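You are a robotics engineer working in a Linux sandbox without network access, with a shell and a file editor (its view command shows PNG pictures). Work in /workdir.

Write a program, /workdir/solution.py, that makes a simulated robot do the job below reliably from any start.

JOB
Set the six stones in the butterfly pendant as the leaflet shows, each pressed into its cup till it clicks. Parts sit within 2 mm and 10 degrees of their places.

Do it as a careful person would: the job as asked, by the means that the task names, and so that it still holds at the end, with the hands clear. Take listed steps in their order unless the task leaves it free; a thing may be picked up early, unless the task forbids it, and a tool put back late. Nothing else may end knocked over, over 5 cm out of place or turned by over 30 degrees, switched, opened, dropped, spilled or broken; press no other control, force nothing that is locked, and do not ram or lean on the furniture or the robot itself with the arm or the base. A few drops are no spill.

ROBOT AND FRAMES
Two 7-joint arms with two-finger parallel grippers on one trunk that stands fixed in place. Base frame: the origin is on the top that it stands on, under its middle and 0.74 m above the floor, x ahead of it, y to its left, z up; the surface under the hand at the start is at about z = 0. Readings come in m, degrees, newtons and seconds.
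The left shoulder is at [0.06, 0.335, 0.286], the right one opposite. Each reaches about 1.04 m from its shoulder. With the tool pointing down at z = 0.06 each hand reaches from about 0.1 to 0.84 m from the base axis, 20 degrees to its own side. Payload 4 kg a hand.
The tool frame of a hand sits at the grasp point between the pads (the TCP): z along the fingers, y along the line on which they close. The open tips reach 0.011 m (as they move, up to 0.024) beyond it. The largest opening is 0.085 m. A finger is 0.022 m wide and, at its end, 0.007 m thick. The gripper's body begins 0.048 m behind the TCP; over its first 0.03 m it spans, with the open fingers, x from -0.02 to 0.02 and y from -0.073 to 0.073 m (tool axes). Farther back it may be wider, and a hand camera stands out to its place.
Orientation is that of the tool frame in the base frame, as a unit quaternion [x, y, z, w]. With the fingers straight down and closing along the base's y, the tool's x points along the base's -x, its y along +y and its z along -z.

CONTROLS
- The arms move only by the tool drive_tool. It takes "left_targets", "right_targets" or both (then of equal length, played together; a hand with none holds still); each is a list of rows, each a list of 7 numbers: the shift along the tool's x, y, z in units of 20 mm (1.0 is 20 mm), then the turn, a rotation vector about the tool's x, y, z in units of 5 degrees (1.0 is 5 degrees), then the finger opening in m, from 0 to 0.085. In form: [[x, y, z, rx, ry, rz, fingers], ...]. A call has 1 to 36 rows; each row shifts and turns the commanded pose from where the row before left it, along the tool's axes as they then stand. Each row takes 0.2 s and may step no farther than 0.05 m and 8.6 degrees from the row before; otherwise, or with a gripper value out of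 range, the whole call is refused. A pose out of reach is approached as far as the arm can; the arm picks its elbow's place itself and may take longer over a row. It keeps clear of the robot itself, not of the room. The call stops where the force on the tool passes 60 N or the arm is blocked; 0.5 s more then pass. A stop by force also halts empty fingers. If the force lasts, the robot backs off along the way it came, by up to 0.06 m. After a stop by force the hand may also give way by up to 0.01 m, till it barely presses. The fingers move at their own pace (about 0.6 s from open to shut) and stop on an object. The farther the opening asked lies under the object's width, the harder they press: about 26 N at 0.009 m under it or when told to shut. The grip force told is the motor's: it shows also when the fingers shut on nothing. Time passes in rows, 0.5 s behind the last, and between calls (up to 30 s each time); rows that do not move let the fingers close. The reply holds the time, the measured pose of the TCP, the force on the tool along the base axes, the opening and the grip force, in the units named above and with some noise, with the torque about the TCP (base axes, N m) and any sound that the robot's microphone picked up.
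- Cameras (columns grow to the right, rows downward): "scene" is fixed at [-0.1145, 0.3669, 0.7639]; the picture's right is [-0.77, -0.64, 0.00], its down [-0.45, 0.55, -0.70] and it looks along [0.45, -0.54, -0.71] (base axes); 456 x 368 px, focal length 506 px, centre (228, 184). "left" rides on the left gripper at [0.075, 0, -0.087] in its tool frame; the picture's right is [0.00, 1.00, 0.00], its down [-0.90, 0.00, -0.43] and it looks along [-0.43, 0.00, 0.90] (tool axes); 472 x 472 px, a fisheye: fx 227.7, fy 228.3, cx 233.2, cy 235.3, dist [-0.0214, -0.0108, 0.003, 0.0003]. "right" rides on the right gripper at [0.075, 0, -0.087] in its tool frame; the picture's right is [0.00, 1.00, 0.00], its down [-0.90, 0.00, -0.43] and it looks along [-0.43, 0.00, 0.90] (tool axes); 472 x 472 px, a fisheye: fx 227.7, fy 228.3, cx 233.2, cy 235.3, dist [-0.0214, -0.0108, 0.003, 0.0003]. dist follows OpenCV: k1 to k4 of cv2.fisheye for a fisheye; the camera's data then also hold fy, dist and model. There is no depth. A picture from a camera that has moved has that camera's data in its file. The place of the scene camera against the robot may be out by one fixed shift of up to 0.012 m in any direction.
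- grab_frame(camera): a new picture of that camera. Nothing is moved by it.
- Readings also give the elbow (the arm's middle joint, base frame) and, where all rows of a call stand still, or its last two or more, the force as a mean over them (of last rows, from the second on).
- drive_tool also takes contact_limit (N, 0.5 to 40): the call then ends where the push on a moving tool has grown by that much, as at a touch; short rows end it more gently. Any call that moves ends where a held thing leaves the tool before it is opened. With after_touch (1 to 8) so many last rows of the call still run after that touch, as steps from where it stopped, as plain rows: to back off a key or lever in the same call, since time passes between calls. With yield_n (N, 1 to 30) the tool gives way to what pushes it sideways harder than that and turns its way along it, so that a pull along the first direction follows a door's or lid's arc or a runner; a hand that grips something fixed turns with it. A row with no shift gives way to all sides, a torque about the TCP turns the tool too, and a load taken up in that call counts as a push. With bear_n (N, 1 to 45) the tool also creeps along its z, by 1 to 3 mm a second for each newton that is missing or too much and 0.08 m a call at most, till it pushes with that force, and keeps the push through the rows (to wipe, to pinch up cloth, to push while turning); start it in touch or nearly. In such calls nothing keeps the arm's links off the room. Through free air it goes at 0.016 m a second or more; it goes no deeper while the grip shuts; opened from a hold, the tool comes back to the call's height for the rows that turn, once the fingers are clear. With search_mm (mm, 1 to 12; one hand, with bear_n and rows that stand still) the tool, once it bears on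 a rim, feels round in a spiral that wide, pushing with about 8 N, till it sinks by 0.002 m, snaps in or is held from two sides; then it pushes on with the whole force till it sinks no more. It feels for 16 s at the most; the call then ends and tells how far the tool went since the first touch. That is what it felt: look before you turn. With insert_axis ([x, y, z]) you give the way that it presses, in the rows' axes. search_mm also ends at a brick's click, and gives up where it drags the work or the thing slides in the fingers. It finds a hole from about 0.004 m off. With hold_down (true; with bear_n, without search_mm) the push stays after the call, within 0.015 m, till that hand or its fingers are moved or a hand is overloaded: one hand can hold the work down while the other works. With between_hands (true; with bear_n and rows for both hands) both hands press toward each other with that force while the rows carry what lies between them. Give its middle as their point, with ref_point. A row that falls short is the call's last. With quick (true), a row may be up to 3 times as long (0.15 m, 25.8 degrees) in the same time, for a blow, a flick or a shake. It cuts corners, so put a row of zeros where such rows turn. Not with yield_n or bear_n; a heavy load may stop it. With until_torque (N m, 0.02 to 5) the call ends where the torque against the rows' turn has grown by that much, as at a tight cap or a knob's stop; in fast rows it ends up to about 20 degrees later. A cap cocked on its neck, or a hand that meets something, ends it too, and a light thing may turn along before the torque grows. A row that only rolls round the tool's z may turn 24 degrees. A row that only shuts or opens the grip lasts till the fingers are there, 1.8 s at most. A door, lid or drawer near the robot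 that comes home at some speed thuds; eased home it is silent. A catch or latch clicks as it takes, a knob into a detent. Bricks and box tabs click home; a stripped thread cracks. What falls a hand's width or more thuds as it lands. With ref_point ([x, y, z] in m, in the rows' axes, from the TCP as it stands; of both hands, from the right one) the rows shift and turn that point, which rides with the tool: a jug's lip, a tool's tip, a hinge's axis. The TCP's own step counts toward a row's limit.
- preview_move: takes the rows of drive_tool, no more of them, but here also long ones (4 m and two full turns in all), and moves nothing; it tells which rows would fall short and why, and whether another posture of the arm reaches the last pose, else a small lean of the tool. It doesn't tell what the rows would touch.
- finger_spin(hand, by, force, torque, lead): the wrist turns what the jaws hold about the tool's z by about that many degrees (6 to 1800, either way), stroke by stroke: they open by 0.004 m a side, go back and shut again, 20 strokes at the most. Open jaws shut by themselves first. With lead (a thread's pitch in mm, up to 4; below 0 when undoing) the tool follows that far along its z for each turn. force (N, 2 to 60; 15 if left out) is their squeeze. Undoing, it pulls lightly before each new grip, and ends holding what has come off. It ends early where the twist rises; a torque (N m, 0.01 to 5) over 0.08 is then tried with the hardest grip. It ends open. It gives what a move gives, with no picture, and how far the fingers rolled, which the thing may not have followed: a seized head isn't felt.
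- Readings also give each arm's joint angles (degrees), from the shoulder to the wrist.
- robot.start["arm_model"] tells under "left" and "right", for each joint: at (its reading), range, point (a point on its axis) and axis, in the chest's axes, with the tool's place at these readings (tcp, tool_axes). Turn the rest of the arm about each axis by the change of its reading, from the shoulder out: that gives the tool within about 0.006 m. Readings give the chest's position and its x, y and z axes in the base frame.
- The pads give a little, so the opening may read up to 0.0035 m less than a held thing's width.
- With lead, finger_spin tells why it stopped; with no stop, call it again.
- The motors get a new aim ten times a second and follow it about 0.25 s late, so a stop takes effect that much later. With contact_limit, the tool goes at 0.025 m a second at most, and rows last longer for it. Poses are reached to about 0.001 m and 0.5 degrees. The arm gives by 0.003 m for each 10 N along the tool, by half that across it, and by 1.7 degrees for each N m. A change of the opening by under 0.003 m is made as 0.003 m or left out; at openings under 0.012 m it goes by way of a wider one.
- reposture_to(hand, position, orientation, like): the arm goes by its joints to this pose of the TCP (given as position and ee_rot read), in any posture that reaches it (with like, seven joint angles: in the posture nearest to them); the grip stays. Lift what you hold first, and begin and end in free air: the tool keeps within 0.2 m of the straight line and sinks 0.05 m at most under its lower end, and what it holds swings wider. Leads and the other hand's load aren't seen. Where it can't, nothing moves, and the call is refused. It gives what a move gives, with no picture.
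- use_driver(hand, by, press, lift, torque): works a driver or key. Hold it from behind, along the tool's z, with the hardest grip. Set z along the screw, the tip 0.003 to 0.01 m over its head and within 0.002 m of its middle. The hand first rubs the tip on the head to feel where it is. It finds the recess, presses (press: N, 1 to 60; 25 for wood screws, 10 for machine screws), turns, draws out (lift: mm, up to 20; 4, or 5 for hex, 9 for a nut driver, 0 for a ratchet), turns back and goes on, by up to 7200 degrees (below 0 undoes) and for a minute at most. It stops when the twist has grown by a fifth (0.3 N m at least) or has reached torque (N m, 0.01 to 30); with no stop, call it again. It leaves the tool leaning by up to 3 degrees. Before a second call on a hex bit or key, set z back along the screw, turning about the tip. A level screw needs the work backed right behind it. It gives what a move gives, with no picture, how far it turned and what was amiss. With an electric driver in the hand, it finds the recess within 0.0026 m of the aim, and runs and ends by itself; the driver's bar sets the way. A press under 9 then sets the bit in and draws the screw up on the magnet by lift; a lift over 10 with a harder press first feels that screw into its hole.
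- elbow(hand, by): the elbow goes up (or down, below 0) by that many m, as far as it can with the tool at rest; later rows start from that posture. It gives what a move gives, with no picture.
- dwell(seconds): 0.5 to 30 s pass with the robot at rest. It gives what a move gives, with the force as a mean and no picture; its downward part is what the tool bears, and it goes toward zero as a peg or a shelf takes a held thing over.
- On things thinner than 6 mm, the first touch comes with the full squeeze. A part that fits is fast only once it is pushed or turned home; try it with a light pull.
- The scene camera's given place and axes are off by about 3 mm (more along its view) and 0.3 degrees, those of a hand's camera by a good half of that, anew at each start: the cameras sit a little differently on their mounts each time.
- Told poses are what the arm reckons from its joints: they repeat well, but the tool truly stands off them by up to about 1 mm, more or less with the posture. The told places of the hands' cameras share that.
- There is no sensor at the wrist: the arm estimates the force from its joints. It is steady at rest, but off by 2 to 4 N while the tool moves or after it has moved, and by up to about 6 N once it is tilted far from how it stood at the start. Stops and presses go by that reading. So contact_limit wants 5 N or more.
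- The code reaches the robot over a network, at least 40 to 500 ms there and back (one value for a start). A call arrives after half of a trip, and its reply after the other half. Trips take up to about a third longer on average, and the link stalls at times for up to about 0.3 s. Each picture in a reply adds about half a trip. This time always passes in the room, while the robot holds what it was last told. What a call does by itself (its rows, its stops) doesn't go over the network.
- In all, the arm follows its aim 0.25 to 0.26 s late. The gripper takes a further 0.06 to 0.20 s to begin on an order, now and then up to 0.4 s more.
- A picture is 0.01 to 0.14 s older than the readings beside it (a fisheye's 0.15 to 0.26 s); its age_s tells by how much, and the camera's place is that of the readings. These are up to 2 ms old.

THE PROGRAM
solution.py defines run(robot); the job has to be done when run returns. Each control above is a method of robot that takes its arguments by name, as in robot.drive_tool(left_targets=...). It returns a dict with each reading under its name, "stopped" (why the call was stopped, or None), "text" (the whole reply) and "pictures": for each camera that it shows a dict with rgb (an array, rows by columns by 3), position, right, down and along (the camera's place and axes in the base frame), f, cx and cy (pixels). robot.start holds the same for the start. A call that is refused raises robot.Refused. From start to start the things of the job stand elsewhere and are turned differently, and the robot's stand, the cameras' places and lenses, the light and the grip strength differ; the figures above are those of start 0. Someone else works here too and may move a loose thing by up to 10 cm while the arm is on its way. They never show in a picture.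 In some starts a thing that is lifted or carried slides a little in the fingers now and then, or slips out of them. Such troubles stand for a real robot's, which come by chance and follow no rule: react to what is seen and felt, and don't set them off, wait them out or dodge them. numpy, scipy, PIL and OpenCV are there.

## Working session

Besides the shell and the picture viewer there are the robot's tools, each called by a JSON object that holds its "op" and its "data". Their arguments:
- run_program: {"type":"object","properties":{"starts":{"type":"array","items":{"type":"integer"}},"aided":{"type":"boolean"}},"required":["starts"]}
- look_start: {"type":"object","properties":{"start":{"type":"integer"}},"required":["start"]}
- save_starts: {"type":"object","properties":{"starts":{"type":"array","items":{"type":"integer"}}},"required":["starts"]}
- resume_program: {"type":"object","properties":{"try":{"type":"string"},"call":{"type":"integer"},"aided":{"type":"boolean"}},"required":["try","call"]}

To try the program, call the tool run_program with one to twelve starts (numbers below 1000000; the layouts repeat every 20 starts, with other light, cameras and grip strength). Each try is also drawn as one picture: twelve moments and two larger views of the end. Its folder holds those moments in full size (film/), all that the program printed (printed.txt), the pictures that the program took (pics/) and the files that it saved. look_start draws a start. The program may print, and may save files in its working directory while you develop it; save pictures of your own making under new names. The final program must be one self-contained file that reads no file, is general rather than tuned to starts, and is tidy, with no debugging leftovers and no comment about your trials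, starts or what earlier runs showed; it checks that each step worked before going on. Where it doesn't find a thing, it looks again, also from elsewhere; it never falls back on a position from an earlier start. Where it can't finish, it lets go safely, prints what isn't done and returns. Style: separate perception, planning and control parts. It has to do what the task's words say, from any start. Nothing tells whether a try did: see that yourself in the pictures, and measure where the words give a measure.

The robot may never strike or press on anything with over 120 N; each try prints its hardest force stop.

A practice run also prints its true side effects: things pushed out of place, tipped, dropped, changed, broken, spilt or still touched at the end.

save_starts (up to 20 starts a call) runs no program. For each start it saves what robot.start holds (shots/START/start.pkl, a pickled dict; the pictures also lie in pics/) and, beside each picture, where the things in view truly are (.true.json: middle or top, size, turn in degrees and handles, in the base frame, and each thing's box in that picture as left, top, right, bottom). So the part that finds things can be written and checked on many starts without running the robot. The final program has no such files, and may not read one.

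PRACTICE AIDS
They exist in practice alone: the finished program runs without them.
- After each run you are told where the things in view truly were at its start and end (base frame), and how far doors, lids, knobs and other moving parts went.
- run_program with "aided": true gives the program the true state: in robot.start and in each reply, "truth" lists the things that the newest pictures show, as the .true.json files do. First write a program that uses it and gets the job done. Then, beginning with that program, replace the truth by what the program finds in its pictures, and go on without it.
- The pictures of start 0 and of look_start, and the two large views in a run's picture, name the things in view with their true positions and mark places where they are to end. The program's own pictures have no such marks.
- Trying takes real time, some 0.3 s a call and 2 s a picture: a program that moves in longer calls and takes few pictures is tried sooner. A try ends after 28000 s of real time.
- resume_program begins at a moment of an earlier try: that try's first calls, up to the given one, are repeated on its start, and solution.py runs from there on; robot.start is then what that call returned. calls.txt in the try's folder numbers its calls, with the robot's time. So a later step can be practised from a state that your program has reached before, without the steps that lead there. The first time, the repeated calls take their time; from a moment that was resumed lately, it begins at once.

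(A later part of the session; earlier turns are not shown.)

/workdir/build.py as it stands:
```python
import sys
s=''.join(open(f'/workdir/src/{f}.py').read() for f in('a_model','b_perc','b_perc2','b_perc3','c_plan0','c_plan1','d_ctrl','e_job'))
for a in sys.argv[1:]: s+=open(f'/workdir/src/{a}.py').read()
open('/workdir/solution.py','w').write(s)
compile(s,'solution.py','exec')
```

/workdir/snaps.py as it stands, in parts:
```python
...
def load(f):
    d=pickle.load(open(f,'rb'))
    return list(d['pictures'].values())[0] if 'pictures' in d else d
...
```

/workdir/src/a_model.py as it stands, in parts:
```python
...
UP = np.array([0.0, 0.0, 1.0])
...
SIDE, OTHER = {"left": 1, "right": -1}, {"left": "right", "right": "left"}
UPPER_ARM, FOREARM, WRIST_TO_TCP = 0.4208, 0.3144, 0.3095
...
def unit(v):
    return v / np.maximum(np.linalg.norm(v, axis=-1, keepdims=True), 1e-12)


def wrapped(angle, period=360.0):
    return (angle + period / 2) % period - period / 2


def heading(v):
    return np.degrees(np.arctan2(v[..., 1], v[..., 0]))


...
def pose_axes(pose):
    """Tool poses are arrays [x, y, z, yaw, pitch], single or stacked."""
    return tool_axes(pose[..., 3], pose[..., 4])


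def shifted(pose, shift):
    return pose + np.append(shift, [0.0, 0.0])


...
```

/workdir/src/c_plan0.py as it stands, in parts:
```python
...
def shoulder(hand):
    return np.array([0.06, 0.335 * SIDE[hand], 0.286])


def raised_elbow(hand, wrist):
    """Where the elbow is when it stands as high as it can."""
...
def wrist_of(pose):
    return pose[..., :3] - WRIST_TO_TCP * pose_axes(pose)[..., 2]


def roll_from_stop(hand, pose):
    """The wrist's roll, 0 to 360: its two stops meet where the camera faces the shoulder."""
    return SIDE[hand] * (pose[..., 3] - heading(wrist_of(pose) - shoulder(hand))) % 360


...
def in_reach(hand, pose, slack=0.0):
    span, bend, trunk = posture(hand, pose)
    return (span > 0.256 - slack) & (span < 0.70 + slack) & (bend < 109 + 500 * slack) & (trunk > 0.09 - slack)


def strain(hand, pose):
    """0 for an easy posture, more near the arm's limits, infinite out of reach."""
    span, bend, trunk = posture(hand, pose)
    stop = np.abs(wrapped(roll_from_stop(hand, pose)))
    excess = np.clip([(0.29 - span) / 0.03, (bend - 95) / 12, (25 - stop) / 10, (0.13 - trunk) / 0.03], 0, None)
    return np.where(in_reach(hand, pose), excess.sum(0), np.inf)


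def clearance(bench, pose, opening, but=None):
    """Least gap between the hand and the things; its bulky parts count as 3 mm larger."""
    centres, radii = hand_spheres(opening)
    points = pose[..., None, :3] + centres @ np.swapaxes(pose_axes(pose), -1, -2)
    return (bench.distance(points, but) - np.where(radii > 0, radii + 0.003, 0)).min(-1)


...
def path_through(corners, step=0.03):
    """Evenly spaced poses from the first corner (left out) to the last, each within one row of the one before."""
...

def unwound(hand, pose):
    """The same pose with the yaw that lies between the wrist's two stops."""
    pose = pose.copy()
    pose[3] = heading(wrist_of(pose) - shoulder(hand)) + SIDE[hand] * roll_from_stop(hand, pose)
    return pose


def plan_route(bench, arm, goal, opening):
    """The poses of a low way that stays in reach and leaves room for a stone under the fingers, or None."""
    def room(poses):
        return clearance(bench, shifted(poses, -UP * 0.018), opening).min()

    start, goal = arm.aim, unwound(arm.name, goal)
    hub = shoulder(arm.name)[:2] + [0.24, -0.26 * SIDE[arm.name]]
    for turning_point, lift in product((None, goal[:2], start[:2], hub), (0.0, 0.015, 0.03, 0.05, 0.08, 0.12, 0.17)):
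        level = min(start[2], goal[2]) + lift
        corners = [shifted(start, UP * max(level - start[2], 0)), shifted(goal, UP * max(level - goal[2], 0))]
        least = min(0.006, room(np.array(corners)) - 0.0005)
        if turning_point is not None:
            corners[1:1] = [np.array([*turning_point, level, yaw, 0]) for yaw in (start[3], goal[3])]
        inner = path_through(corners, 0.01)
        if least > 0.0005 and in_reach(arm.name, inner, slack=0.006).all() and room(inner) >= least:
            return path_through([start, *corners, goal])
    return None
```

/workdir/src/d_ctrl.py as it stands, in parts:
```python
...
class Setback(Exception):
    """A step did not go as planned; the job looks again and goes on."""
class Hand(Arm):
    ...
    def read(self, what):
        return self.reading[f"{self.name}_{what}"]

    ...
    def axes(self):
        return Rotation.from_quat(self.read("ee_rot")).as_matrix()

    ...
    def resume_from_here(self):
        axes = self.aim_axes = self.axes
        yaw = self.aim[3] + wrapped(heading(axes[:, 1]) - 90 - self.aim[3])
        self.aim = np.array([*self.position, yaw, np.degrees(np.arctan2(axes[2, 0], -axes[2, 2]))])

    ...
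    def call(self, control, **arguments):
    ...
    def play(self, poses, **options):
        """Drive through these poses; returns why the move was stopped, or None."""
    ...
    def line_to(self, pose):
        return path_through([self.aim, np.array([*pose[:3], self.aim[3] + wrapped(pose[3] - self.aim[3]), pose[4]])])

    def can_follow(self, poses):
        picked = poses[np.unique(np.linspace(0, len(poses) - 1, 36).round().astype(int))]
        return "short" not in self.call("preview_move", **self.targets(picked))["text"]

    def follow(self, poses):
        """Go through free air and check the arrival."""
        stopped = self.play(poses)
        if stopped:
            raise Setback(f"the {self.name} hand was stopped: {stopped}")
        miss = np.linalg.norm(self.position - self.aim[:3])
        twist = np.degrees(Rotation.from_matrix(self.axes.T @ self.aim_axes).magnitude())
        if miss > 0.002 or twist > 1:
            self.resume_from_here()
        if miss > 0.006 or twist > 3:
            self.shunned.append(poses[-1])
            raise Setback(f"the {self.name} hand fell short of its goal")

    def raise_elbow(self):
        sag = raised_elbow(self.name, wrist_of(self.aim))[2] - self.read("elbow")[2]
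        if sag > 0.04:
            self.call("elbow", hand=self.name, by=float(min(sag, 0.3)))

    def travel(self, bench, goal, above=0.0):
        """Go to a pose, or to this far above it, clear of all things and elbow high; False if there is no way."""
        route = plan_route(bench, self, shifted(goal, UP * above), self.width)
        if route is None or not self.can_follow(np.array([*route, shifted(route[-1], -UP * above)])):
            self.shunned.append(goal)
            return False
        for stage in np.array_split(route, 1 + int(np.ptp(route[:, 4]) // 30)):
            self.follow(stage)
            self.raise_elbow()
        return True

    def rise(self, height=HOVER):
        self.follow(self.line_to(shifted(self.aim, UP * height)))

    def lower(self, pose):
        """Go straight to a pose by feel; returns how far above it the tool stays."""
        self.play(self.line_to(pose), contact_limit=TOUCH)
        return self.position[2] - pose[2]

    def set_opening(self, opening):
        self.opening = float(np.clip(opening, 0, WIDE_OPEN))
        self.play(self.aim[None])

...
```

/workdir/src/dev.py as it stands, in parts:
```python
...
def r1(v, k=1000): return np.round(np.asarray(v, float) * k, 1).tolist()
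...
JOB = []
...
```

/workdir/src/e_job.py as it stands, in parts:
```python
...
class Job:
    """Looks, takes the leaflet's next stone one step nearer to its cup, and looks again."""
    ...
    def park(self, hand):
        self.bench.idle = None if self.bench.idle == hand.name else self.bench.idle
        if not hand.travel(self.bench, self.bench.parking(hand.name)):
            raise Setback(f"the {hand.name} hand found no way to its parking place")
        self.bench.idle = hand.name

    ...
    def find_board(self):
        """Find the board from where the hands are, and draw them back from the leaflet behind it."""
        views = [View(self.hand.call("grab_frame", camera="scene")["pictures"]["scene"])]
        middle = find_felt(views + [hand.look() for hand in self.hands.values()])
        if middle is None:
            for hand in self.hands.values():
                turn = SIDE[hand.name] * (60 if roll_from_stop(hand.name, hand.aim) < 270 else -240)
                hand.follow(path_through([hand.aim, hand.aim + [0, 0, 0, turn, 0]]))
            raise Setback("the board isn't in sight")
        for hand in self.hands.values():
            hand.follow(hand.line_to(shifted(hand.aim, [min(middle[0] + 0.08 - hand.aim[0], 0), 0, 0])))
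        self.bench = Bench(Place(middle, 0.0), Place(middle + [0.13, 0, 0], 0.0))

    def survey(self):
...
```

View /workdir/runs/009_start3/film.png

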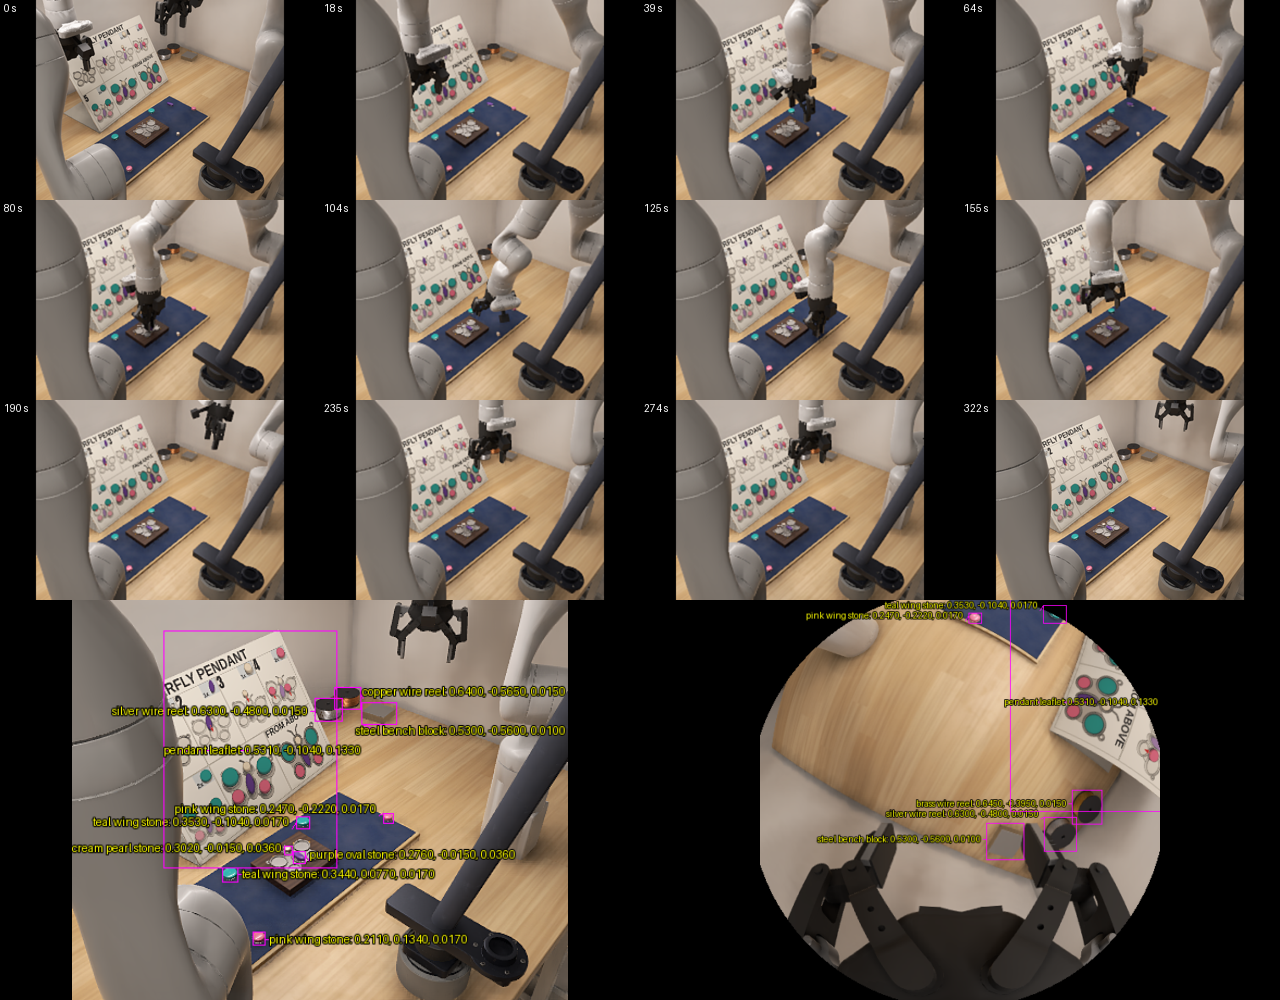

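```bash
cd /workdir && python3 - <<'E'
import pickle,numpy as np
for n in (3,7):
  s=pickle.load(open(f'shots/{n}/start.pkl','rb'))
  for h in ('right','left') if n==3 else ('right',):
    m=s['arm_model'][h]
    print(h,type(m),m.keys() if isinstance(m,dict) else '')
    for k,v in m.items():
        if isinstance(v,list) and isinstance(v[0],dict):
            for j in v: print('  ',j)
        else: print(k,v)
  print({k:v for k,v in s.items() if 'chest' in k}, s['right_position'],s['right_joint angles'])
E
grep -h 'drive\|elbow' runs/009_start3/log.txt | sed 's/w[0-9.]* g.*j\[/j[/' | head -60 | cut -c1-110 | awk 'NR%2==0'
```

```text
right <class 'dict'> dict_keys(['at', 'range', 'point', 'axis', 'slides', 'tcp', 'tool_axes'])
at [28.0, -0.02, -0.2, 104.27, 0.0, 75.79, 151.82]
range [[-175.0, 175.0], [-126.0, 126.0], [-175.0, 175.0], [2.0, 145.0], [-175.0, 175.0], [-117.0, 117.0], [-175.0, 175.0]]
point [[0.06, -0.33, -0.1283], [0.0625, -0.3347, 0.0], [0.0655, -0.3404, 0.2104], [0.0624, -0.3348, 0.4208], [0.2374, -0.2337, 0.3695], [0.3278, -0.185, 0.3434], [0.3276, -0.1849, 0.176]]
axis [[0.0, 0.0, 1.0], [-0.4695, 0.8829, 0.0], [0.0003, 0.0002, -1.0], [-0.4726, 0.8813, 0.0], [-0.8541, -0.4581, 0.2462], [-0.4726, 0.8813, 0.0], [0.0007, 0.0003, 1.0]]
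slides [False, False, False, False, False, False, False]
tcp [0.3275, -0.185, 0.0339]
tool_axes [[-1.0, -0.0004, 0.0007], [-0.0004, 1.0, -0.0003], [-0.0007, -0.0003, -1.0]]
left <class 'dict'> dict_keys(['at', 'range', 'point', 'axis', 'slides', 'tcp', 'tool_axes'])
at [3.48, 24.83, -35.69, 92.88, 15.41, 67.27, 137.36]
range [[-175.0, 175.0], [-126.0, 126.0], [-175.0, 175.0], [2.0, 145.0], [-175.0, 175.0], [-117.0, 117.0], [-175.0, 175.0]]
point [[0.06, 0.33, -0.1283], [0.0603, 0.3354, 0.0], [0.1489, 0.3364, 0.191], [0.2334, 0.326, 0.3835], [0.3711, 0.1908, 0.3046], [0.4428, 0.1245, 0.2637], [0.4428, 0.1244, 0.0962]]
axis [[0.0, 0.0, -1.0], [0.0607, 0.9982, 0.0], [0.4191, -0.0255, 0.9076], [0.5778, 0.7786, -0.2449], [0.6785, -0.625, -0.3861], [0.6776, 0.7355, 0.0002], [0.0003, 0.0, -1.0]]
slides [False, False, False, False, False, False, False]
tcp [0.4428, 0.1244, -0.0458]
tool_axes [[-1.0, 0.0002, -0.0003], [0.0002, 1.0, 0.0], [0.0003, 0.0, -1.0]]
{'chest position': [-0.0, 0.0001, 0.2857], 'chest axes': [[1.0, 0.0004, 0.0], [-0.0004, 1.0, 0.0], [0.0, 0.0, 1.0]]} [0.3277, -0.185, 0.3196] [28.0, 0.0, -0.2, 104.3, 0.0, 75.8, 151.8]
right <class 'dict'> dict_keys(['at', 'range', 'point', 'axis', 'slides', 'tcp', 'tool_axes'])
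at [-39.72, 51.16, -100.82, 90.52, 50.55, 98.13, 122.43]
range [[-175.0, 175.0], [-126.0, 126.0], [-175.0, 175.0], [2.0, 145.0], [-175.0, 175.0], [-117.0, 117.0], [-175.0, 175.0]]
point [[0.06, -0.33, -0.1283], [0.0566, -0.3341, 0.0], [0.1785, -0.4438, 0.132], [0.3008, -0.5469, 0.2688], [0.4079, -0.3712, 0.3029], [0.464, -0.2827, 0.3178], [0.4637, -0.2826, 0.1504]]
axis [[0.0, 0.0, 1.0], [0.639, 0.7692, 0.0], [-0.5992, 0.4977, -0.6271], [-0.5937, 0.2492, 0.7651], [-0.5317, -0.8352, -0.1405], [-0.8436, 0.5369, 0.0009], [0.0012, 0.0003, 1.0]]
slides [False, False, False, False, False, False, False]
tcp [0.4635, -0.2827, 0.0083]
tool_axes [[-1.0, 0.0008, 0.0012], [0.0008, 1.0, -0.0003], [-0.0012, -0.0003, -1.0]]
{'chest position': [-0.0001, 0.0, 0.2859], 'chest axes': [[1.0, 0.0004, 0.0], [-0.0004, 1.0, 0.0], [0.0, 0.0, 1.0]]} [0.4636, -0.2826, 0.2942] [-39.7, 51.2, -100.8, 90.5, 50.6, 98.1, 122.4]
  t7 drive r p[327.7, -185.0, 319.6] j[28, 0, 0, 104, 0, 76, 152] ez0.71
  t12 drive r p[312.0, -144.5, 212.2] j[32, 8, -5, 117, 1, 55, 143] ez0.70
  t24 drive r p[326.9, -14.4, 86.3] j[44, 32, -8, 110, 7, 38, 124] ez0.64
  t39 drive r p[270.1, -57.6, 86.5] j[69, 26, 22, 124, -18, 33, 42] ez0.66
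  t52 drive r p[254.4, -243.2, 59.5] j[44, 39, 40, 128, -33, 53, 23] ez0.61
  t61 drive r p[283.6, -183.8, 59.5] j[50, 42, 40, 119, -36, 60, 15] ez0.60
  t68 drive r p[327.0, -182.7, 40.4] j[52, 33, 32, 133, -43, 24, 32] ez0.64
  t71 drive r p[326.6, -182.9, 80.4] j[59, 27, 40, 132, -34, 32, 23] ez0.66
  t78 drive r p[274.0, -15.6, 65.6] j[86, 37, 44, 119, -40, 40, -16] ez0.62
  t80 drive r p[274.1, -14.8, 60.5] j[86, 38, 43, 119, -41, 39, -16] ez0.62
  t82 drive r p[274.0, -14.7, 60.3] j[86, 38, 43, 119, -41, 39, -15] ez0.62
  t85 drive r p[273.5, -15.1, 59.5] j[86, 38, 43, 119, -41, 39, -16] ez0.62
  t87 drive r p[274.2, -15.1, 100.1] j[89, 33, 48, 117, -35, 45, -21] ez0.64
  t91 drive r p[239.7, -15.5, 85.8] j[92, 33, 45, 121, -37, 41, -22] ez0.64
  t102 drive r p[266.6, -114.5, 59.7] j[96, 34, 34, 135, 20, 19, 64] ez0.63
  t113 drive r p[128.6, -136.9, 60.1] j[74, 36, 42, 139, -50, 50, 12] ez0.63
  t120 drive r p[201.1, -76.4, 80.3] j[100, 29, 53, 134, -43, 35, -13] ez0.65
  t126 drive r p[201.3, -76.6, 40.2] j[92, 34, 42, 136, -55, 28, -3] ez0.63
  t130 drive r p[301.1, -15.3, 100.0] j[88, 36, 52, 114, -39, 49, -14] ez0.62
  t136 drive r p[301.0, -15.3, 60.4] j[85, 41, 48, 116, -45, 44, -9] ez0.60 stopped in row 1 (right hand): the
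  t138 drive r p[301.1, -15.0, 60.4] j[85, 41, 48, 116, -45, 44, -9] ez0.60
  t140 drive r p[301.2, -15.0, 60.1] j[85, 41, 48, 116, -45, 44, -8] ez0.60
  t142 drive r p[301.0, -15.5, 59.4] j[85, 41, 48, 116, -45, 43, -9] ez0.60
  t145 drive r p[302.2, -15.4, 98.9] j[88, 36, 52, 114, -39, 48, -13] ez0.62
  t148 drive r p[241.2, -15.9, 86.2] j[97, 35, 52, 121, -41, 43, -18] ez0.63
  t160 drive r p[336.7, -256.7, 60.0] j[73, 36, 43, 138, 4, 16, 81] ez0.62
  t168 elbow r p[212.9, -310.2, 59.5] j[32, 31, 20, 138, -5, 36, 22] ez0.64
  t178 drive r p[187.5, -180.5, 69.3] j[60, 27, -4, 135, 18, 37, -170] ez0.66
  t194 drive r p[313.0, -154.7, 212.4] j[151, -43, 80, 120, 44, 75, 72] ez0.60 stops so far: 1
  t204 drive r p[312.8, -155.1, 212.5] j[156, -12, 116, 120, 13, 56, 113] ez0.70 stops so far: 1
```

```bash
cd /workdir && cat > src/x1.py <<'E'

def joints_down(hand, pose):
    span = wrist_of(pose) - shoulder(hand); span[1] += 0.005 * SIDE[hand]
    L = np.linalg.norm(span)
    j4 = 180 - np.degrees(np.arccos((UPPER_ARM**2 + FOREARM**2 - L**2) / (2*UPPER_ARM*FOREARM)))
    j2 = np.degrees(np.arccos(span[2]/L) - np.arccos((UPPER_ARM**2 + L**2 - FOREARM**2) / (2*UPPER_ARM*L)))
    return [float(v) for v in (-SIDE[hand]*heading(span), j2, 0, j4, 0, 180-j2-j4, 180 - roll_from_stop(hand, pose))]
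def run(robot):
    j = Job(robot); JOB.append(j); j.find_board(); j.park(j.hands['left'])
    h = j.hand; B = j.bench.block.origin
    def rp(h, pose):
        pose = unwound(h.name, np.array(pose, float)); like = joints_down(h.name, pose); t0 = h.reading['t']
        r = h.call('reposture_to', hand=h.name, position=pose[:3].tolist(), orientation=Rotation.from_matrix(pose_axes(pose)).as_quat().tolist(), like=like)
        print('like', np.round(like).tolist(), 'got', h.read('joint angles'), 'err', r1(h.position - pose[:3]), round(np.degrees(Rotation.from_matrix(h.axes.T @ pose_axes(pose)).magnitude()), 2), 'dt', round(r['t'] - t0, 1), [l for l in r['text'].split('\n') if not l.startswith(('t:', 'left_', 'right_', 'chest'))])
        h.aim, h.aim_axes = pose, pose_axes(pose)
    print(h.read('joint angles')); h.raise_elbow(); print(h.read('joint angles'))
    rp(h, h.aim)
    rp(j.hands['left'], j.hands['left'].aim)
    h.follow(h.line_to([B[0], B[1], 0.1, h.aim[3], 0])); print(h.read('joint angles'))
    for yaw in (0, -150, -270, 10, 0):
        rp(h, [*h.aim[:3], yaw, 0])
    h.follow(h.line_to(shifted(h.aim, [0, 0, -0.02]))); print(h.read('joint angles'), r1(h.position - h.aim[:3]))
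    rp(h, [B[0], B[1] - 0.1, 0.1, -100, 0])
    rp(h, [B[0], B[1] + 0.2, 0.1, -200, 0])
    h.follow(h.line_to([B[0], B[1] - 0.1, 0.1, h.aim[3], 0])); print(h.read('joint angles'))
    for i in range(3):
        h.call('dwell', seconds=1); h.play(np.tile(h.aim, (10, 1))); print(h.read('joint angles'))
E
python3 build.py dev x1
```

```text
(no output)
```

{"op": "run_program", "data": {"starts": [7], "aided": true}}

```text
start 7: the program ran to its end; ended at 80 s after 28 calls; force stops 0; side effects: none; picture: runs/010_start7/film.png
truly, at the start (base frame, m): purple oval stone middle [0.357, -0.029, 0.017], turned -53.0 degrees; cream pearl stone middle [0.171, -0.112, 0.006], turned -145.0 degrees; teal wing stone middle [0.363, -0.152, 0.017], turned -156.0 degrees; teal wing stone middle [0.368, 0.045, 0.017], turned 10.0 degrees; pink wing stone middle [0.192, 0.117, 0.006], turned 176.0 degrees; pink wing stone middle [0.229, -0.328, 0.017], turned -86.0 degrees; pendant leaflet middle [0.548, -0.112, 0.133], turned -86.0 degrees; blue thread cone middle [0.657, 0.205, 0.038], turned 90.0 degrees; orange thread cone middle [0.64, 0.263, 0.038], turned 90.0 degrees; butterfly pendant middle [0.286, -0.115, 0.03], turned -90.0 degrees; blue project board middle [0.28, -0.115, 0.016], turned -90.0 degrees; beeswax cake middle [0.535, 0.41, 0.007], turned 90.0 degrees; brass wire reel middle [0.645, -0.495, 0.015], turned 90.0 degrees; ribbon reel middle [0.63, 0.405, 0.011], turned 90.0 degrees; silver wire reel middle [0.63, -0.58, 0.015], turned 90.0 degrees
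truly, at the end (base frame, m): purple oval stone middle [0.357, -0.029, 0.017], turned -53.0 degrees; cream pearl stone middle [0.171, -0.112, 0.006], turned -145.0 degrees; teal wing stone middle [0.363, -0.152, 0.017], turned -156.0 degrees; teal wing stone middle [0.368, 0.045, 0.017], turned 10.0 degrees; pink wing stone middle [0.192, 0.117, 0.006], turned 176.0 degrees; pink wing stone middle [0.229, -0.328, 0.017], turned -86.0 degrees; butterfly pendant middle [0.286, -0.115, 0.03], turned -90.0 degrees; blue project board middle [0.28, -0.115, 0.016], turned -90.0 degrees; pendant leaflet middle [0.548, -0.112, 0.133], turned -86.0 degrees; beeswax cake middle [0.535, 0.41, 0.007], turned 90.0 degrees; orange thread cone middle [0.64, 0.263, 0.038], turned 90.0 degrees; ribbon reel middle [0.63, 0.405, 0.011], turned 90.0 degrees; blue thread cone middle [0.657, 0.205, 0.038], turned 90.0 degrees
[-51.2, 46.0, -111.8, 107.0, 42.2, 93.0, 113.9]
[-62.0, 11.4, -80.9, 106.6, 11.8, 72.0, 157.5]
like [9.0, 1.0, 0.0, 108.0, 0.0, 71.0, 170.0] got [-5.2, 1.5, -14.3, 107.7, 0.5, 71.1, 170.6] err [-0.2, -0.1, -0.1] 0.28 dt 4.3 []
like [0.0, 2.0, 0.0, 118.0, 0.0, 60.0, 119.0] got [-4.4, 2.6, -4.7, 117.4, 0.0, 60.0, 120.0] err [0.2, -0.4, -0.6] 0.36 dt 8.4 []
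[27.3, 22.6, -22.0, 127.8, 15.7, 32.3, 118.8]
like [45.0, 21.0, 0.0, 129.0, 0.0, 31.0, 135.0] got [44.8, 20.7, 0.2, 128.4, 0.2, 31.0, 135.1] err [0.1, 0.2, -0.2] 0.32 dt 1.8 []
like [45.0, 21.0, 0.0, 129.0, 0.0, 31.0, -15.0] got [44.5, 20.7, 0.2, 128.5, -0.3, 30.8, -14.0] err [0.0, 0.2, -0.5] 0.17 dt 8.4 []
like [45.0, 21.0, 0.0, 129.0, 0.0, 31.0, -135.0] got [45.6, 20.8, 1.3, 128.4, -0.7, 31.1, -133.7] err [-0.2, 0.2, -0.6] 0.3 dt 6.7 []
like [45.0, 21.0, 0.0, 129.0, 0.0, 31.0, 145.0] got [43.1, 20.7, -1.8, 128.6, 1.5, 30.6, 143.9] err [-0.2, 0.1, -0.7] 0.23 dt 14.7 []
like [45.0, 21.0, 0.0, 129.0, 0.0, 31.0, 135.0] got [45.0, 20.6, 0.6, 128.6, -0.1, 30.8, 135.6] err [-0.1, -0.1, 0.0] 0.16 dt 1.3 []
[44.8, 23.7, 0.3, 129.9, 0.1, 26.5, 135.4] [-0.5, -0.1, 0.0]
like [28.0, 15.0, 0.0, 139.0, 0.0, 26.0, 51.0] got [26.9, 15.2, -0.7, 138.6, -0.1, 26.1, 52.5] err [0.0, -0.2, 0.3] 0.16 dt 5.0 []
like [62.0, 36.0, 0.0, 98.0, 0.0, 46.0, -82.0] got [62.5, 35.8, 0.6, 98.0, -0.4, 46.4, -81.7] err [-0.1, -0.2, -0.4] 0.24 dt 7.5 []
[28.1, 15.2, 0.8, 138.7, -1.0, 26.0, -46.4]
[28.5, 15.3, 1.0, 138.6, -0.7, 26.1, -46.9]
[28.5, 15.3, 1.0, 138.6, -0.7, 26.1, -46.9]
[28.5, 15.3, 1.0, 138.6, -0.7, 26.1, -46.9]
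```

```bash
cd /workdir && python3 - <<'E'
s=open('src/c_plan0.py').read()
s=s.replace("0.335 * SIDE[hand]","0.33 * SIDE[hand]")
s=s.replace('''def roll_from_stop(hand, pose):
    """The wrist's roll, 0 to 360: its two stops meet where the camera faces the shoulder."""
    return SIDE[hand] * (pose[..., 3] - heading(wrist_of(pose) - shoulder(hand))) % 360
''','''def wrist_roll(hand, pose):
    """The last joint's angle: its two stops meet at 180 either way, where the camera faces the shoulder."""
    return 180 - SIDE[hand] * (pose[..., 3] - heading(wrist_of(pose) - shoulder(hand)))


def upright_joints(hand, pose):
    """The joint angles for a tool that points straight down, with the elbow as high as it can be."""
    wrist = wrist_of(pose)
    elbow, outward = raised_elbow(hand, wrist), unit((wrist - shoulder(hand)) * [1, 1, 0])
    upper, lower = (np.degrees(np.arctan2(link @ outward, link[2])) for link in (elbow - shoulder(hand), wrist - elbow))
    return np.array([-SIDE[hand] * heading(outward), upper, 0, lower - upper, 0, 180 - lower,
                     wrapped(wrist_roll(hand, pose))])
''')
s=s.replace("    stop = np.abs(wrapped(roll_from_stop(hand, pose)))\n","    stop = 180 - np.abs(wrapped(wrist_roll(hand, pose)))\n")
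s=s.replace("(25 - stop) / 10","(30 - stop) / 10")
s=s.replace("return np.where(in_reach(hand, pose), excess.sum(0), np.inf)","return np.where(in_reach(hand, pose) & (stop > 9), excess.sum(0), np.inf)")
i=s.index('def unwound')
s=s[:i]+'''def plan_route(bench, arm, goal, opening):
    """A low way that stays in reach and leaves room for a stone under the fingers, or None.

    The tool turns about the vertical at one place only; returns the corners before and after that turn."""
    def room(poses):
        return clearance(bench, shifted(poses, -UP * 0.018), opening).min()

    start, roll = arm.aim, wrist_roll(arm.name, goal)
    goal = goal + [0, 0, 0, SIDE[arm.name] * (roll - wrapped(roll)), 0]
    most_roll = max(174, abs(wrist_roll(arm.name, start)) + 1)
    hub = shoulder(arm.name)[:2] + [0.24, -0.26 * SIDE[arm.name]]
    for lift, turning_point in product((0.0, 0.015, 0.03, 0.05, 0.08, 0.12, 0.17), (start[:2], goal[:2], hub)):
        level = min(start[2], goal[2]) + lift
        first, last = (shifted(pose, UP * max(level - pose[2], 0)) for pose in (start, goal))
        least = min(0.006, room(np.array([first, last])) - 0.0005)
        height = max(level, start[2] if turning_point is not goal[:2] else goal[2])
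        turn = [np.array([*turning_point, height, yaw, 0]) for yaw in (start[3], goal[3])]
        way = path_through([first, *turn, last], 0.01)
        if (least > 0.0005 and in_reach(arm.name, way, slack=0.006).all()
                and np.abs(wrist_roll(arm.name, np.array([*way, *turn]))).max() < most_roll and room(way) >= least):
            return [start, first, turn[0]], [turn[1], last, goal]
    return None
'''
s=s.replace('''    hub = shoulder(arm.name)[:2] + [0.24, -0.26 * SIDE[arm.name]]
    for lift, turning_point in product((0.0, 0.015, 0.03, 0.05, 0.08, 0.12, 0.17), (start[:2], goal[:2], hub)):''','''    hub = np.array([0.3, 0.07 * SIDE[arm.name], 0])
    for lift, (x, y, z) in product((0.0, 0.015, 0.03, 0.05, 0.08, 0.12, 0.17), (start[:3], goal[:3], hub)):''')
s=s.replace('''        height = max(level, start[2] if turning_point is not goal[:2] else goal[2])
        turn = [np.array([*turning_point, height, yaw, 0]) for yaw in (start[3], goal[3])]
''','''        turn = [np.array([x, y, max(z, level), yaw, 0]) for yaw in (start[3], goal[3])]
''')
open('src/c_plan0.py','w').write(s)

s=open('src/d_ctrl.py').read()
i=s.index('    def follow(');j=s.index('    def rise(')
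s=s[:i]+'''    def follow(self, poses):
        """Go through free air."""
        self.check_arrival(self.play(poses))

    def check_arrival(self, stopped):
        goal, miss = self.aim, np.linalg.norm(self.position - self.aim[:3])
        twist = np.degrees(Rotation.from_matrix(self.axes.T @ self.aim_axes).magnitude())
        if stopped or miss > 0.002 or twist > 1:
            self.resume_from_here()
        if stopped or miss > 0.006 or twist > 3:
            self.shunned.append(goal)
            raise Setback(f"the {self.name} hand didn't arrive ({stopped or 'it fell short'})")

    def raise_elbow(self):
        sag = raised_elbow(self.name, wrist_of(self.aim))[2] - self.read("elbow")[2]
        if sag > 0.025:
            self.call("elbow", hand=self.name, by=float(min(sag + 0.02, 0.3)))

    def turn_to(self, pose):
        """Turn the tool on the spot by the joints: rows would swing the elbow out."""
        joints = upright_joints(self.name, pose)
        if abs(pose[3] - self.aim[3]) > 0.01 or np.abs(joints - self.read("joint angles")).max() > 15:
            reply = self.call("reposture_to", hand=self.name, position=pose[:3].tolist(), like=joints.tolist(),
                              orientation=Rotation.from_matrix(pose_axes(pose)).as_quat().tolist())
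            self.aim, self.aim_axes = pose.copy(), pose_axes(pose)
            self.check_arrival(reply["stopped"])

    def pass_through(self, corners, further=0.0):
        """Follow straight lines, elbow high, if the arm can do that and then go this far down."""
        way = path_through(corners)
        if np.abs(way - self.aim).max() > 1e-6:
            if not self.can_follow(np.array([*way, shifted(way[-1], -UP * further)])):
                return False
            for stage in np.array_split(way, 1 + int(np.ptp(way[:, 4]) // 30)):
                self.follow(stage)
                self.raise_elbow()
        return True

    def travel(self, bench, goal, above=0.0):
        """Go to a pose, or to this far above it, clear of all things; False if there is no way."""
        self.raise_elbow()
        route = plan_route(bench, self, shifted(goal, UP * above), self.width)
        if route and self.pass_through(route[0]):
            self.turn_to(route[1][0])
            if self.pass_through([self.aim, *route[1]], above):
                return True
        self.shunned.append(goal)
        return False

'''+s[j:]
s=s.replace("    def travel(self, bench, goal, above=0.0):\n        \"\"\"Go to a pose, or to this far above it, clear of all things; False if there is no way.\"\"\"\n        self.raise_elbow()\n","    def travel(self, bench, goal, above=0.0):\n        \"\"\"Go to a pose, or to this far above it, clear of all things; False if there is no way.\"\"\"\n")
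open('src/d_ctrl.py','w').write(s)
s=open('src/e_job.py').read()
s=s.replace('''                turn = SIDE[hand.name] * (60 if roll_from_stop(hand.name, hand.aim) < 270 else -240)
                hand.follow(path_through([hand.aim, hand.aim + [0, 0, 0, turn, 0]]))
''','''                hand.raise_elbow()
                roll = wrist_roll(hand.name, hand.aim)
                hand.turn_to(hand.aim + [0, 0, 0, SIDE[hand.name] * (roll - (roll + 100) % 340 + 170), 0])
''')
s=s.replace('''            hand.follow(hand.line_to(shifted(hand.aim, [min(middle[0] + 0.08 - hand.aim[0], 0), 0, 0])))
''','''            hand.follow(hand.line_to(shifted(hand.aim, [min(middle[0] + 0.08 - hand.aim[0], 0), 0, 0])))
            hand.raise_elbow()
''')
open('src/e_job.py','w').write(s)
E
python3 build.py dev
```

```text
(no output)
```

{"op": "run_program", "data": {"starts": [3,4], "aided": true}}

```text
start 3: the program ran to its end; ended at 990 s after 598 calls; force stops 0; side effects: none; picture: runs/011_start3/film.png
truly, at the start (base frame, m): purple oval stone middle [0.329, -0.182, 0.017], turned -75.0 degrees; cream pearl stone middle [0.202, -0.076, 0.017], turned -104.0 degrees; teal wing stone middle [0.353, -0.104, 0.017], turned 137.0 degrees; teal wing stone middle [0.344, 0.077, 0.017], turned 58.0 degrees; pink wing stone middle [0.211, 0.134, 0.017], turned 139.0 degrees; pink wing stone middle [0.247, -0.222, 0.017], turned -135.0 degrees; pendant leaflet middle [0.531, -0.104, 0.133], turned -82.0 degrees; butterfly pendant middle [0.286, -0.015, 0.03], turned -90.0 degrees; blue project board middle [0.28, -0.015, 0.016], turned -90.0 degrees; blue thread cone middle [0.657, 0.305, 0.038], turned 90.0 degrees; orange thread cone middle [0.64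, 0.363, 0.038], turned 90.0 degrees; green thread cone middle [0.655, 0.42, 0.038], turned 90.0 degrees
truly, at the end (base frame, m): purple oval stone middle [0.276, -0.015, 0.036], turned -90.0 degrees; cream pearl stone middle [0.302, -0.016, 0.036], turned -174.0 degrees; teal wing stone middle [0.296, 0.011, 0.036], turned 162.0 degrees; teal wing stone middle [0.295, -0.043, 0.036], turned -56.0 degrees; pink wing stone middle [0.264, -0.037, 0.036], turned 80.0 degrees; pink wing stone middle [0.265, 0.006, 0.036], turned -76.0 degrees; steel bench block middle [0.53, -0.56, 0.01], turned 98.0 degrees; silver wire reel middle [0.63, -0.48, 0.015], turned 90.0 degrees; brass wire reel middle [0.645, -0.395, 0.015], turned 90.0 degrees; copper wire reel middle [0.64, -0.565, 0.015], turned 90.0 degrees; pendant leaflet middle [0.531, -0.104, 0.133], turned -82.0 degrees
Looking again: the purple stone isn't where it was.
== change_hands t=327
Looking again: the block isn't where it was.
Looking again: the block isn't where it was.
== press_home t=825
== press_home t=934
All six stones are set.
pur0.1 18N pea0.1 13N pin0.1 17N pin-0.2 18N tea0.7 19N! 23N tea0.1 18N! 24N
end t=989 cpu=37

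start 4: the program ran to its end; ended at 899 s after 566 calls; force stops 0; side effects: none; picture: runs/011_start4/film.png
truly, at the start (base frame, m): purple oval stone middle [0.325, 0.209, 0.017], turned 21.0 degrees; cream pearl stone middle [0.264, 0.105, 0.017], turned -81.0 degrees; teal wing stone middle [0.438, 0.19, 0.012], turned 54.0 degrees; teal wing stone middle [0.44, 0.236, 0.011], turned 178.0 degrees; pink wing stone middle [0.305, 0.313, 0.01], turned 71.0 degrees; pink wing stone middle [0.195, -0.121, 0.006], turned -146.0 degrees; butterfly pendant middle [0.336, 0.085, 0.03], turned -90.0 degrees; blue project board middle [0.33, 0.085, 0.016], turned -90.0 degrees; pendant leaflet middle [0.597, 0.011, 0.133], turned -83.0 degrees; beeswax cake middle [0.585, 0.61, 0.007], turned 90.0 degrees
truly, at the end (base frame, m): purple oval stone middle [0.326, 0.087, 0.036], turned 88.0 degrees; cream pearl stone middle [0.351, 0.086, 0.036], turned -63.0 degrees; teal wing stone middle [0.346, 0.114, 0.036], turned 116.0 degrees; teal wing stone middle [0.344, 0.06, 0.036], turned 109.0 degrees; pink wing stone middle [0.314, 0.109, 0.036], turned 49.0 degrees; pink wing stone middle [0.313, 0.066, 0.036], turned 139.0 degrees; beeswax cake middle [0.585, 0.61, 0.007], turned 90.0 degrees; steel bench block middle [0.58, -0.46, 0.01], turned 98.0 degrees; silver wire reel middle [0.68, -0.38, 0.015], turned 90.0 degrees; orange thread cone middle [0.69, 0.463, 0.038], turned 90.0 degrees; ribbon reel middle [0.68, 0.605, 0.011], turned 90.0 degrees; green thread cone middle [0.705, 0.52, 0.038], turned 90.0 degrees; brass wire reel middle [0.695, -0.295, 0.015], turned 90.0 degrees; copper wire reel middle [0.69, -0.465, 0.015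], turned 90.0 degrees; blue thread cone middle [0.707, 0.405, 0.038], turned 90.0 degrees
take pink r at [305.1, 312.4, 9.7] tilt 53 yaw/pitch [269.0, 0.0] put 44 along -7.5 skew 0 cost 10.7
Looking again: the right hand found no way to the pink stone.
take pink r at [305.5, 312.1, 9.6] tilt 56 yaw/pitch [90.0, 0.0] put -40 along 7.5 skew 1 cost 11.7
take teal r at [437.9, 189.5, 11.0] tilt 42 yaw/pitch [0.4, 0.0] put -32 along 7.5 skew 0 cost 10.4
== press_home t=687
take teal r at [439.5, 236.2, 10.5] tilt 38 yaw/pitch [0.1, 0.0] put -28 along 7.5 skew 0 cost 10.1
== press_home t=862
All six stones are set.
pur0.4 17N pea0.2 16N pin0.4 18N pin1.0 17N tea0.4 20N! 20N tea-0.1 18N! 20N
end t=899 cpu=40
```

```bash
cd /workdir; ls runs | tail -4; grep -v '^  ' runs/011_start3/log.txt | grep -v '^truth\|^== ' | cut -c1-210 | sed 's/np.float64//g' | head -90
```

```text
009_start3
010_start7
011_start3
011_start4
block 5 ([1.4, -0.6, 0.0], (0.67)) ((0.6496142666975774), [144, 135, 122, 105, 105])
pendant [-0.1, -0.1, 0.0] -0.0 match 0.2 block [284.6, -15.2, 0.0] -0.02
spotted [('teal', [344.7, 77.2, 16.5], 0), ('teal', [353.6, -104.9, 16.5], 0), ('purple', [329.3, -183.0, 16.5], 0), ('pink', [211.4, 133.5, 16.5], 0), ('pink', [246.8, -221.7, 16.5], 0), ('pearl', [203.0, -76.
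spotted [] []
SETBACK examine the purple stone isn't where it was
block 4 ([-1.6, -1.6, 0.0], (0.22)) ((0.660543283775715), [148, 140, 128, 128])
pendant [-0.0, -0.0, 0.0] -0.0 match 0.16 block [284.7, -15.4, 0.0] 0.01
spotted [('teal', [345.1, 77.2, 16.5], 0), ('teal', [354.1, -105.2, 16.5], 0), ('purple', [293.4, -100.3, 16.5], 0), ('pink', [211.5, 133.3, 16.5], 0), ('pink', [247.1, -221.7, 16.5], 0), ('pearl', [203.3, -76.
spotted [('purple', [292.5, -99.8, 16.5], 0)] [('purple', [0.293, -0.1, 0.019], 0.86, 'purple', 0.71)]
take purple r at [292.5, -99.8, 16.5] tilt 0 yaw/pitch [191.8, 0.0] put None along 7.5 skew 0 cost 2.8
hover refit purple all 197 [-0.4, -0.2, -0.0] single 239 [-1.2, -0.6, -0.0]
block 1 ([0.1, 0.2, 0.0], (-0.0)) ((0.3736512445731681), [106])
enter purple w12.1 [[0.4, -0.3, 0.1]] True
press [3.3, 5.9, 8.4, 12.7, 15.2, 18.4, -0.4] 1
block 2 ([-0.1, -0.0, 0.0], (-0.05)) ((0.44288142171715456), [148, 139])
pendant [0.9, 0.3, 0.0] -0.1 match 0.2 block [284.8, -15.2, 0.0] -0.05
spotted [('pearl', [201.9, -76.5, 16.5], 0)] [('pale', [0.202, -0.076, 0.019], 0.82, 'pearl', 1.21)]
take pearl r at [201.9, -76.5, 16.5] tilt 0 yaw/pitch [250.0, 0.0] put None along 0.0 skew 0 cost 1.5
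hover refit pearl all 137 [0.1, -0.0, -0.0] single 140 [0.2, 0.0, -0.0]
block 1 ([0.0, 0.2, 0.0], (0.03)) ((0.448471228583498), [92])
enter pearl w12.1 [[0.2, -0.5, 0.1]] True
press [3.4, 5.0, 7.9, 12.5, 12.8, -1.2] 1
block 2 ([0.5, 0.0, 0.0], (-0.01)) ((0.9901863722073749), [149, 141])
pendant [0.9, 0.9, 0.0] -0.4 match 0.17 block [285.2, -15.0, 0.0] -0.03
spotted [('pink', [247.0, -222.0, 16.5], 0)] [('pink', [0.25, -0.225, 0.019], 0.73, 'pink', 0.67)]
block 5 ([-0.3, 2.4, 0.0], (0.11)) ((0.5879390735957948), [151, 139, 129, 139, 134])
pendant [0.9, 0.8, 0.0] -0.4 match 0.43 block [285.4, -14.8, 0.0] -0.02
spotted [('teal', [354.0, -104.2, 16.5], 0), ('teal', [345.2, 77.3, 16.5], 0), ('pink', [211.5, 134.1, 16.5], 0), ('pink', [247.2, -221.0, 16.5], 0)] [('teal', [0.354, -0.106, 0.019], 0.98, 'teal', 0.92), ('tea
spotted [('pink', [210.7, 134.2, 16.5], 0)] [('pink', [0.215, 0.136, 0.019], 0.8, 'pink', 0.73)]
take pink l at [210.7, 134.2, 16.5] tilt 0 yaw/pitch [90.0, 0.0] put None along -2.5 skew 0 cost 2.5
hover refit pink all 199 [-0.1, -0.1, 0.0] single 243 [-0.3, -0.7, 0.0]
block 1 None ((0.5879390735957948), [151, 139, 129, 139, 134])
SETBACK set_stone the block isn't where it was
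block 4 ([-0.6, -1.5, 0.0], (0.41)) ((0.9024099137662012), [153, 155, 139, 132])
pendant [1.0, 0.7, 0.0] -0.4 match 0.37 block [285.5, -14.8, 0.0] 0.01
spotted [('teal', [345.2, 77.3, 16.5], 0), ('teal', [354.5, -104.3, 16.5], 0), ('pink', [279.8, -115.4, 16.5], 0), ('pink', [247.2, -221.6, 16.5], 0)] [('teal', [0.346, 0.08, 0.019], 0.98, 'teal', 0.89), ('teal
spotted [('pink', [279.6, -115.1, 16.5], 0)] [('pink', [0.281, -0.118, 0.019], 0.76, 'pink', 0.65)]
take pink l at [279.6, -115.1, 16.5] tilt 0 yaw/pitch [330.0, 0.0] put None along 0.0 skew 0 cost 1.3
hover refit pink all 178 [-0.2, 0.0, -0.0] single 224 [-0.7, 0.1, -0.0]
block 1 None ((0.9024099137662012), [153, 155, 139, 132])
SETBACK set_stone the block isn't where it was
block 4 ([-0.3, -0.9, 0.0], (0.74)) ((0.6373547883186685), [149, 136, 117, 114])
pendant [0.9, 0.9, 0.0] -0.2 match 0.43 block [285.3, -14.9, 0.0] -0.02
spotted [('teal', [354.0, -104.6, 16.5], 0), ('teal', [344.9, 77.1, 16.5], 0), ('pink', [246.9, -221.5, 16.5], 0), ('pink', [279.7, 120.7, 16.5], 0)] [('teal', [0.354, -0.106, 0.019], 0.98, 'teal', 0.9), ('teal
spotted [('pink', [279.5, 120.9, 16.5], 0)] [('pink', [0.28, 0.119, 0.019], 0.69, 'pink', 0.68)]
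take pink l at [279.5, 120.9, 16.5] tilt 0 yaw/pitch [70.0, 0.0] put None along 0.0 skew 0 cost 1.0
hover refit pink all 187 [-0.2, -0.2, -0.0] single 232 [-0.4, -0.7, -0.0]
block 1 ([0.2, 0.3, 0.0], (-0.01)) ((0.19814977851180612), [59])
enter pink w17.5 [[0.5, 0.0, 0.1]] True
press [8.8, 13.1, 15.4, 17.3, 1.3] 1
block 2 ([-0.2, -0.4, 0.0], (-0.02)) ((0.5083528007248613), [123, 136])
pendant [0.3, 0.9, 0.0] -0.6 match 0.44 block [285.4, -15.0, 0.0] -0.04
spotted [('pink', [247.4, -221.7, 16.5], 0)] [('pink', [0.247, -0.223, 0.019], 0.75, 'pink', 0.76)]
take pink l at [247.4, -221.7, 16.5] tilt 0 yaw/pitch [30.0, 0.0] put None along 0.0 skew 0 cost 1.3
hover refit pink all 208 [-0.0, -0.1, 0.0] single 250 [-0.4, -0.4, 0.0]
block 1 ([0.2, -0.1, 0.0], (-0.02)) ((0.379566351666227), [102])
enter pink w17.5 [[-0.1, -0.0, -0.2]] True
press [6.9, 9.3, 11.5, 16.2, 18.2, 2.2] 1
block 2 ([-0.0, 0.2, 0.0], (0.04)) ((0.5957304425289304), [118, 129])
pendant [0.4, 0.7, 0.0] -0.5 match 0.46 block [285.6, -14.9, 0.0] -0.02
spotted [('teal', [353.6, -104.2, 16.5], 0)] [('teal', [0.354, -0.103, 0.019], 0.98, 'teal', 0.86)]
take teal l at [353.6, -104.2, 16.5] tilt 0 yaw/pitch [30.0, 0.0] put None along 2.5 skew 0 cost 1.6
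hover refit teal all 398 [-0.1, 0.0, 0.0] single 432 [-0.7, 0.1, 0.0]
block 1 ([-0.0, -0.3, 0.0], (0.02)) ((0.361064965247073), [110])
enter teal w24.2 [[-0.3, 0.3, 0.7]] True
press [7.1, 9.6, 11.9, 16.6, 18.7, 3.8] 0
press [6.7, 9.1, 13.6, 15.9, 18.4, 22.8, 23.2, 2.7] 1
block 2 ([0.0, 0.1, 0.0], (-0.04)) ((0.6015384410556085), [129, 152])
pendant [0.4, 0.2, 0.0] -0.5 match 0.46 block [285.6, -15.2, 0.0] -0.05
spotted [('teal', [344.0, 77.3, 16.5], 0)] [('teal', [0.346, 0.079, 0.019], 0.96, 'teal', 0.82)]
take teal l at [344.0, 77.3, 16.5] tilt 0 yaw/pitch [240.0, 0.0] put None along -2.5 skew 0 cost 2.2
hover refit teal all 386 [-0.1, 0.0, -0.0] single 431 [-0.6, 0.1, -0.0]
block 1 ([0.1, 0.1, 0.0], (-0.03)) ((0.41192142622971384), [65])
enter teal w24.2 [[0.3, 0.0, 0.1]] True
press [9.9, 12.1, 16.1, 18.3, 2.3] 0
press [5.3, 7.5, 11.5, 13.8, 15.8, 20.1, 22.4, 23.8, 0.6] 1
block 2 ([0.1, -0.3, 0.0], (0.0)) ((0.3821408149298798), [130, 118])
pendant [0.6, -0.2, 0.0] -0.4 match 0.5 block [285.8, -15.3, 0.0] -0.07
pur0.1 18N pea0.1 13N pin0.1 17N pin-0.2 18N tea0.7 19N! 23N tea0.1 18N! 24N
end t=989 cpu=37
```

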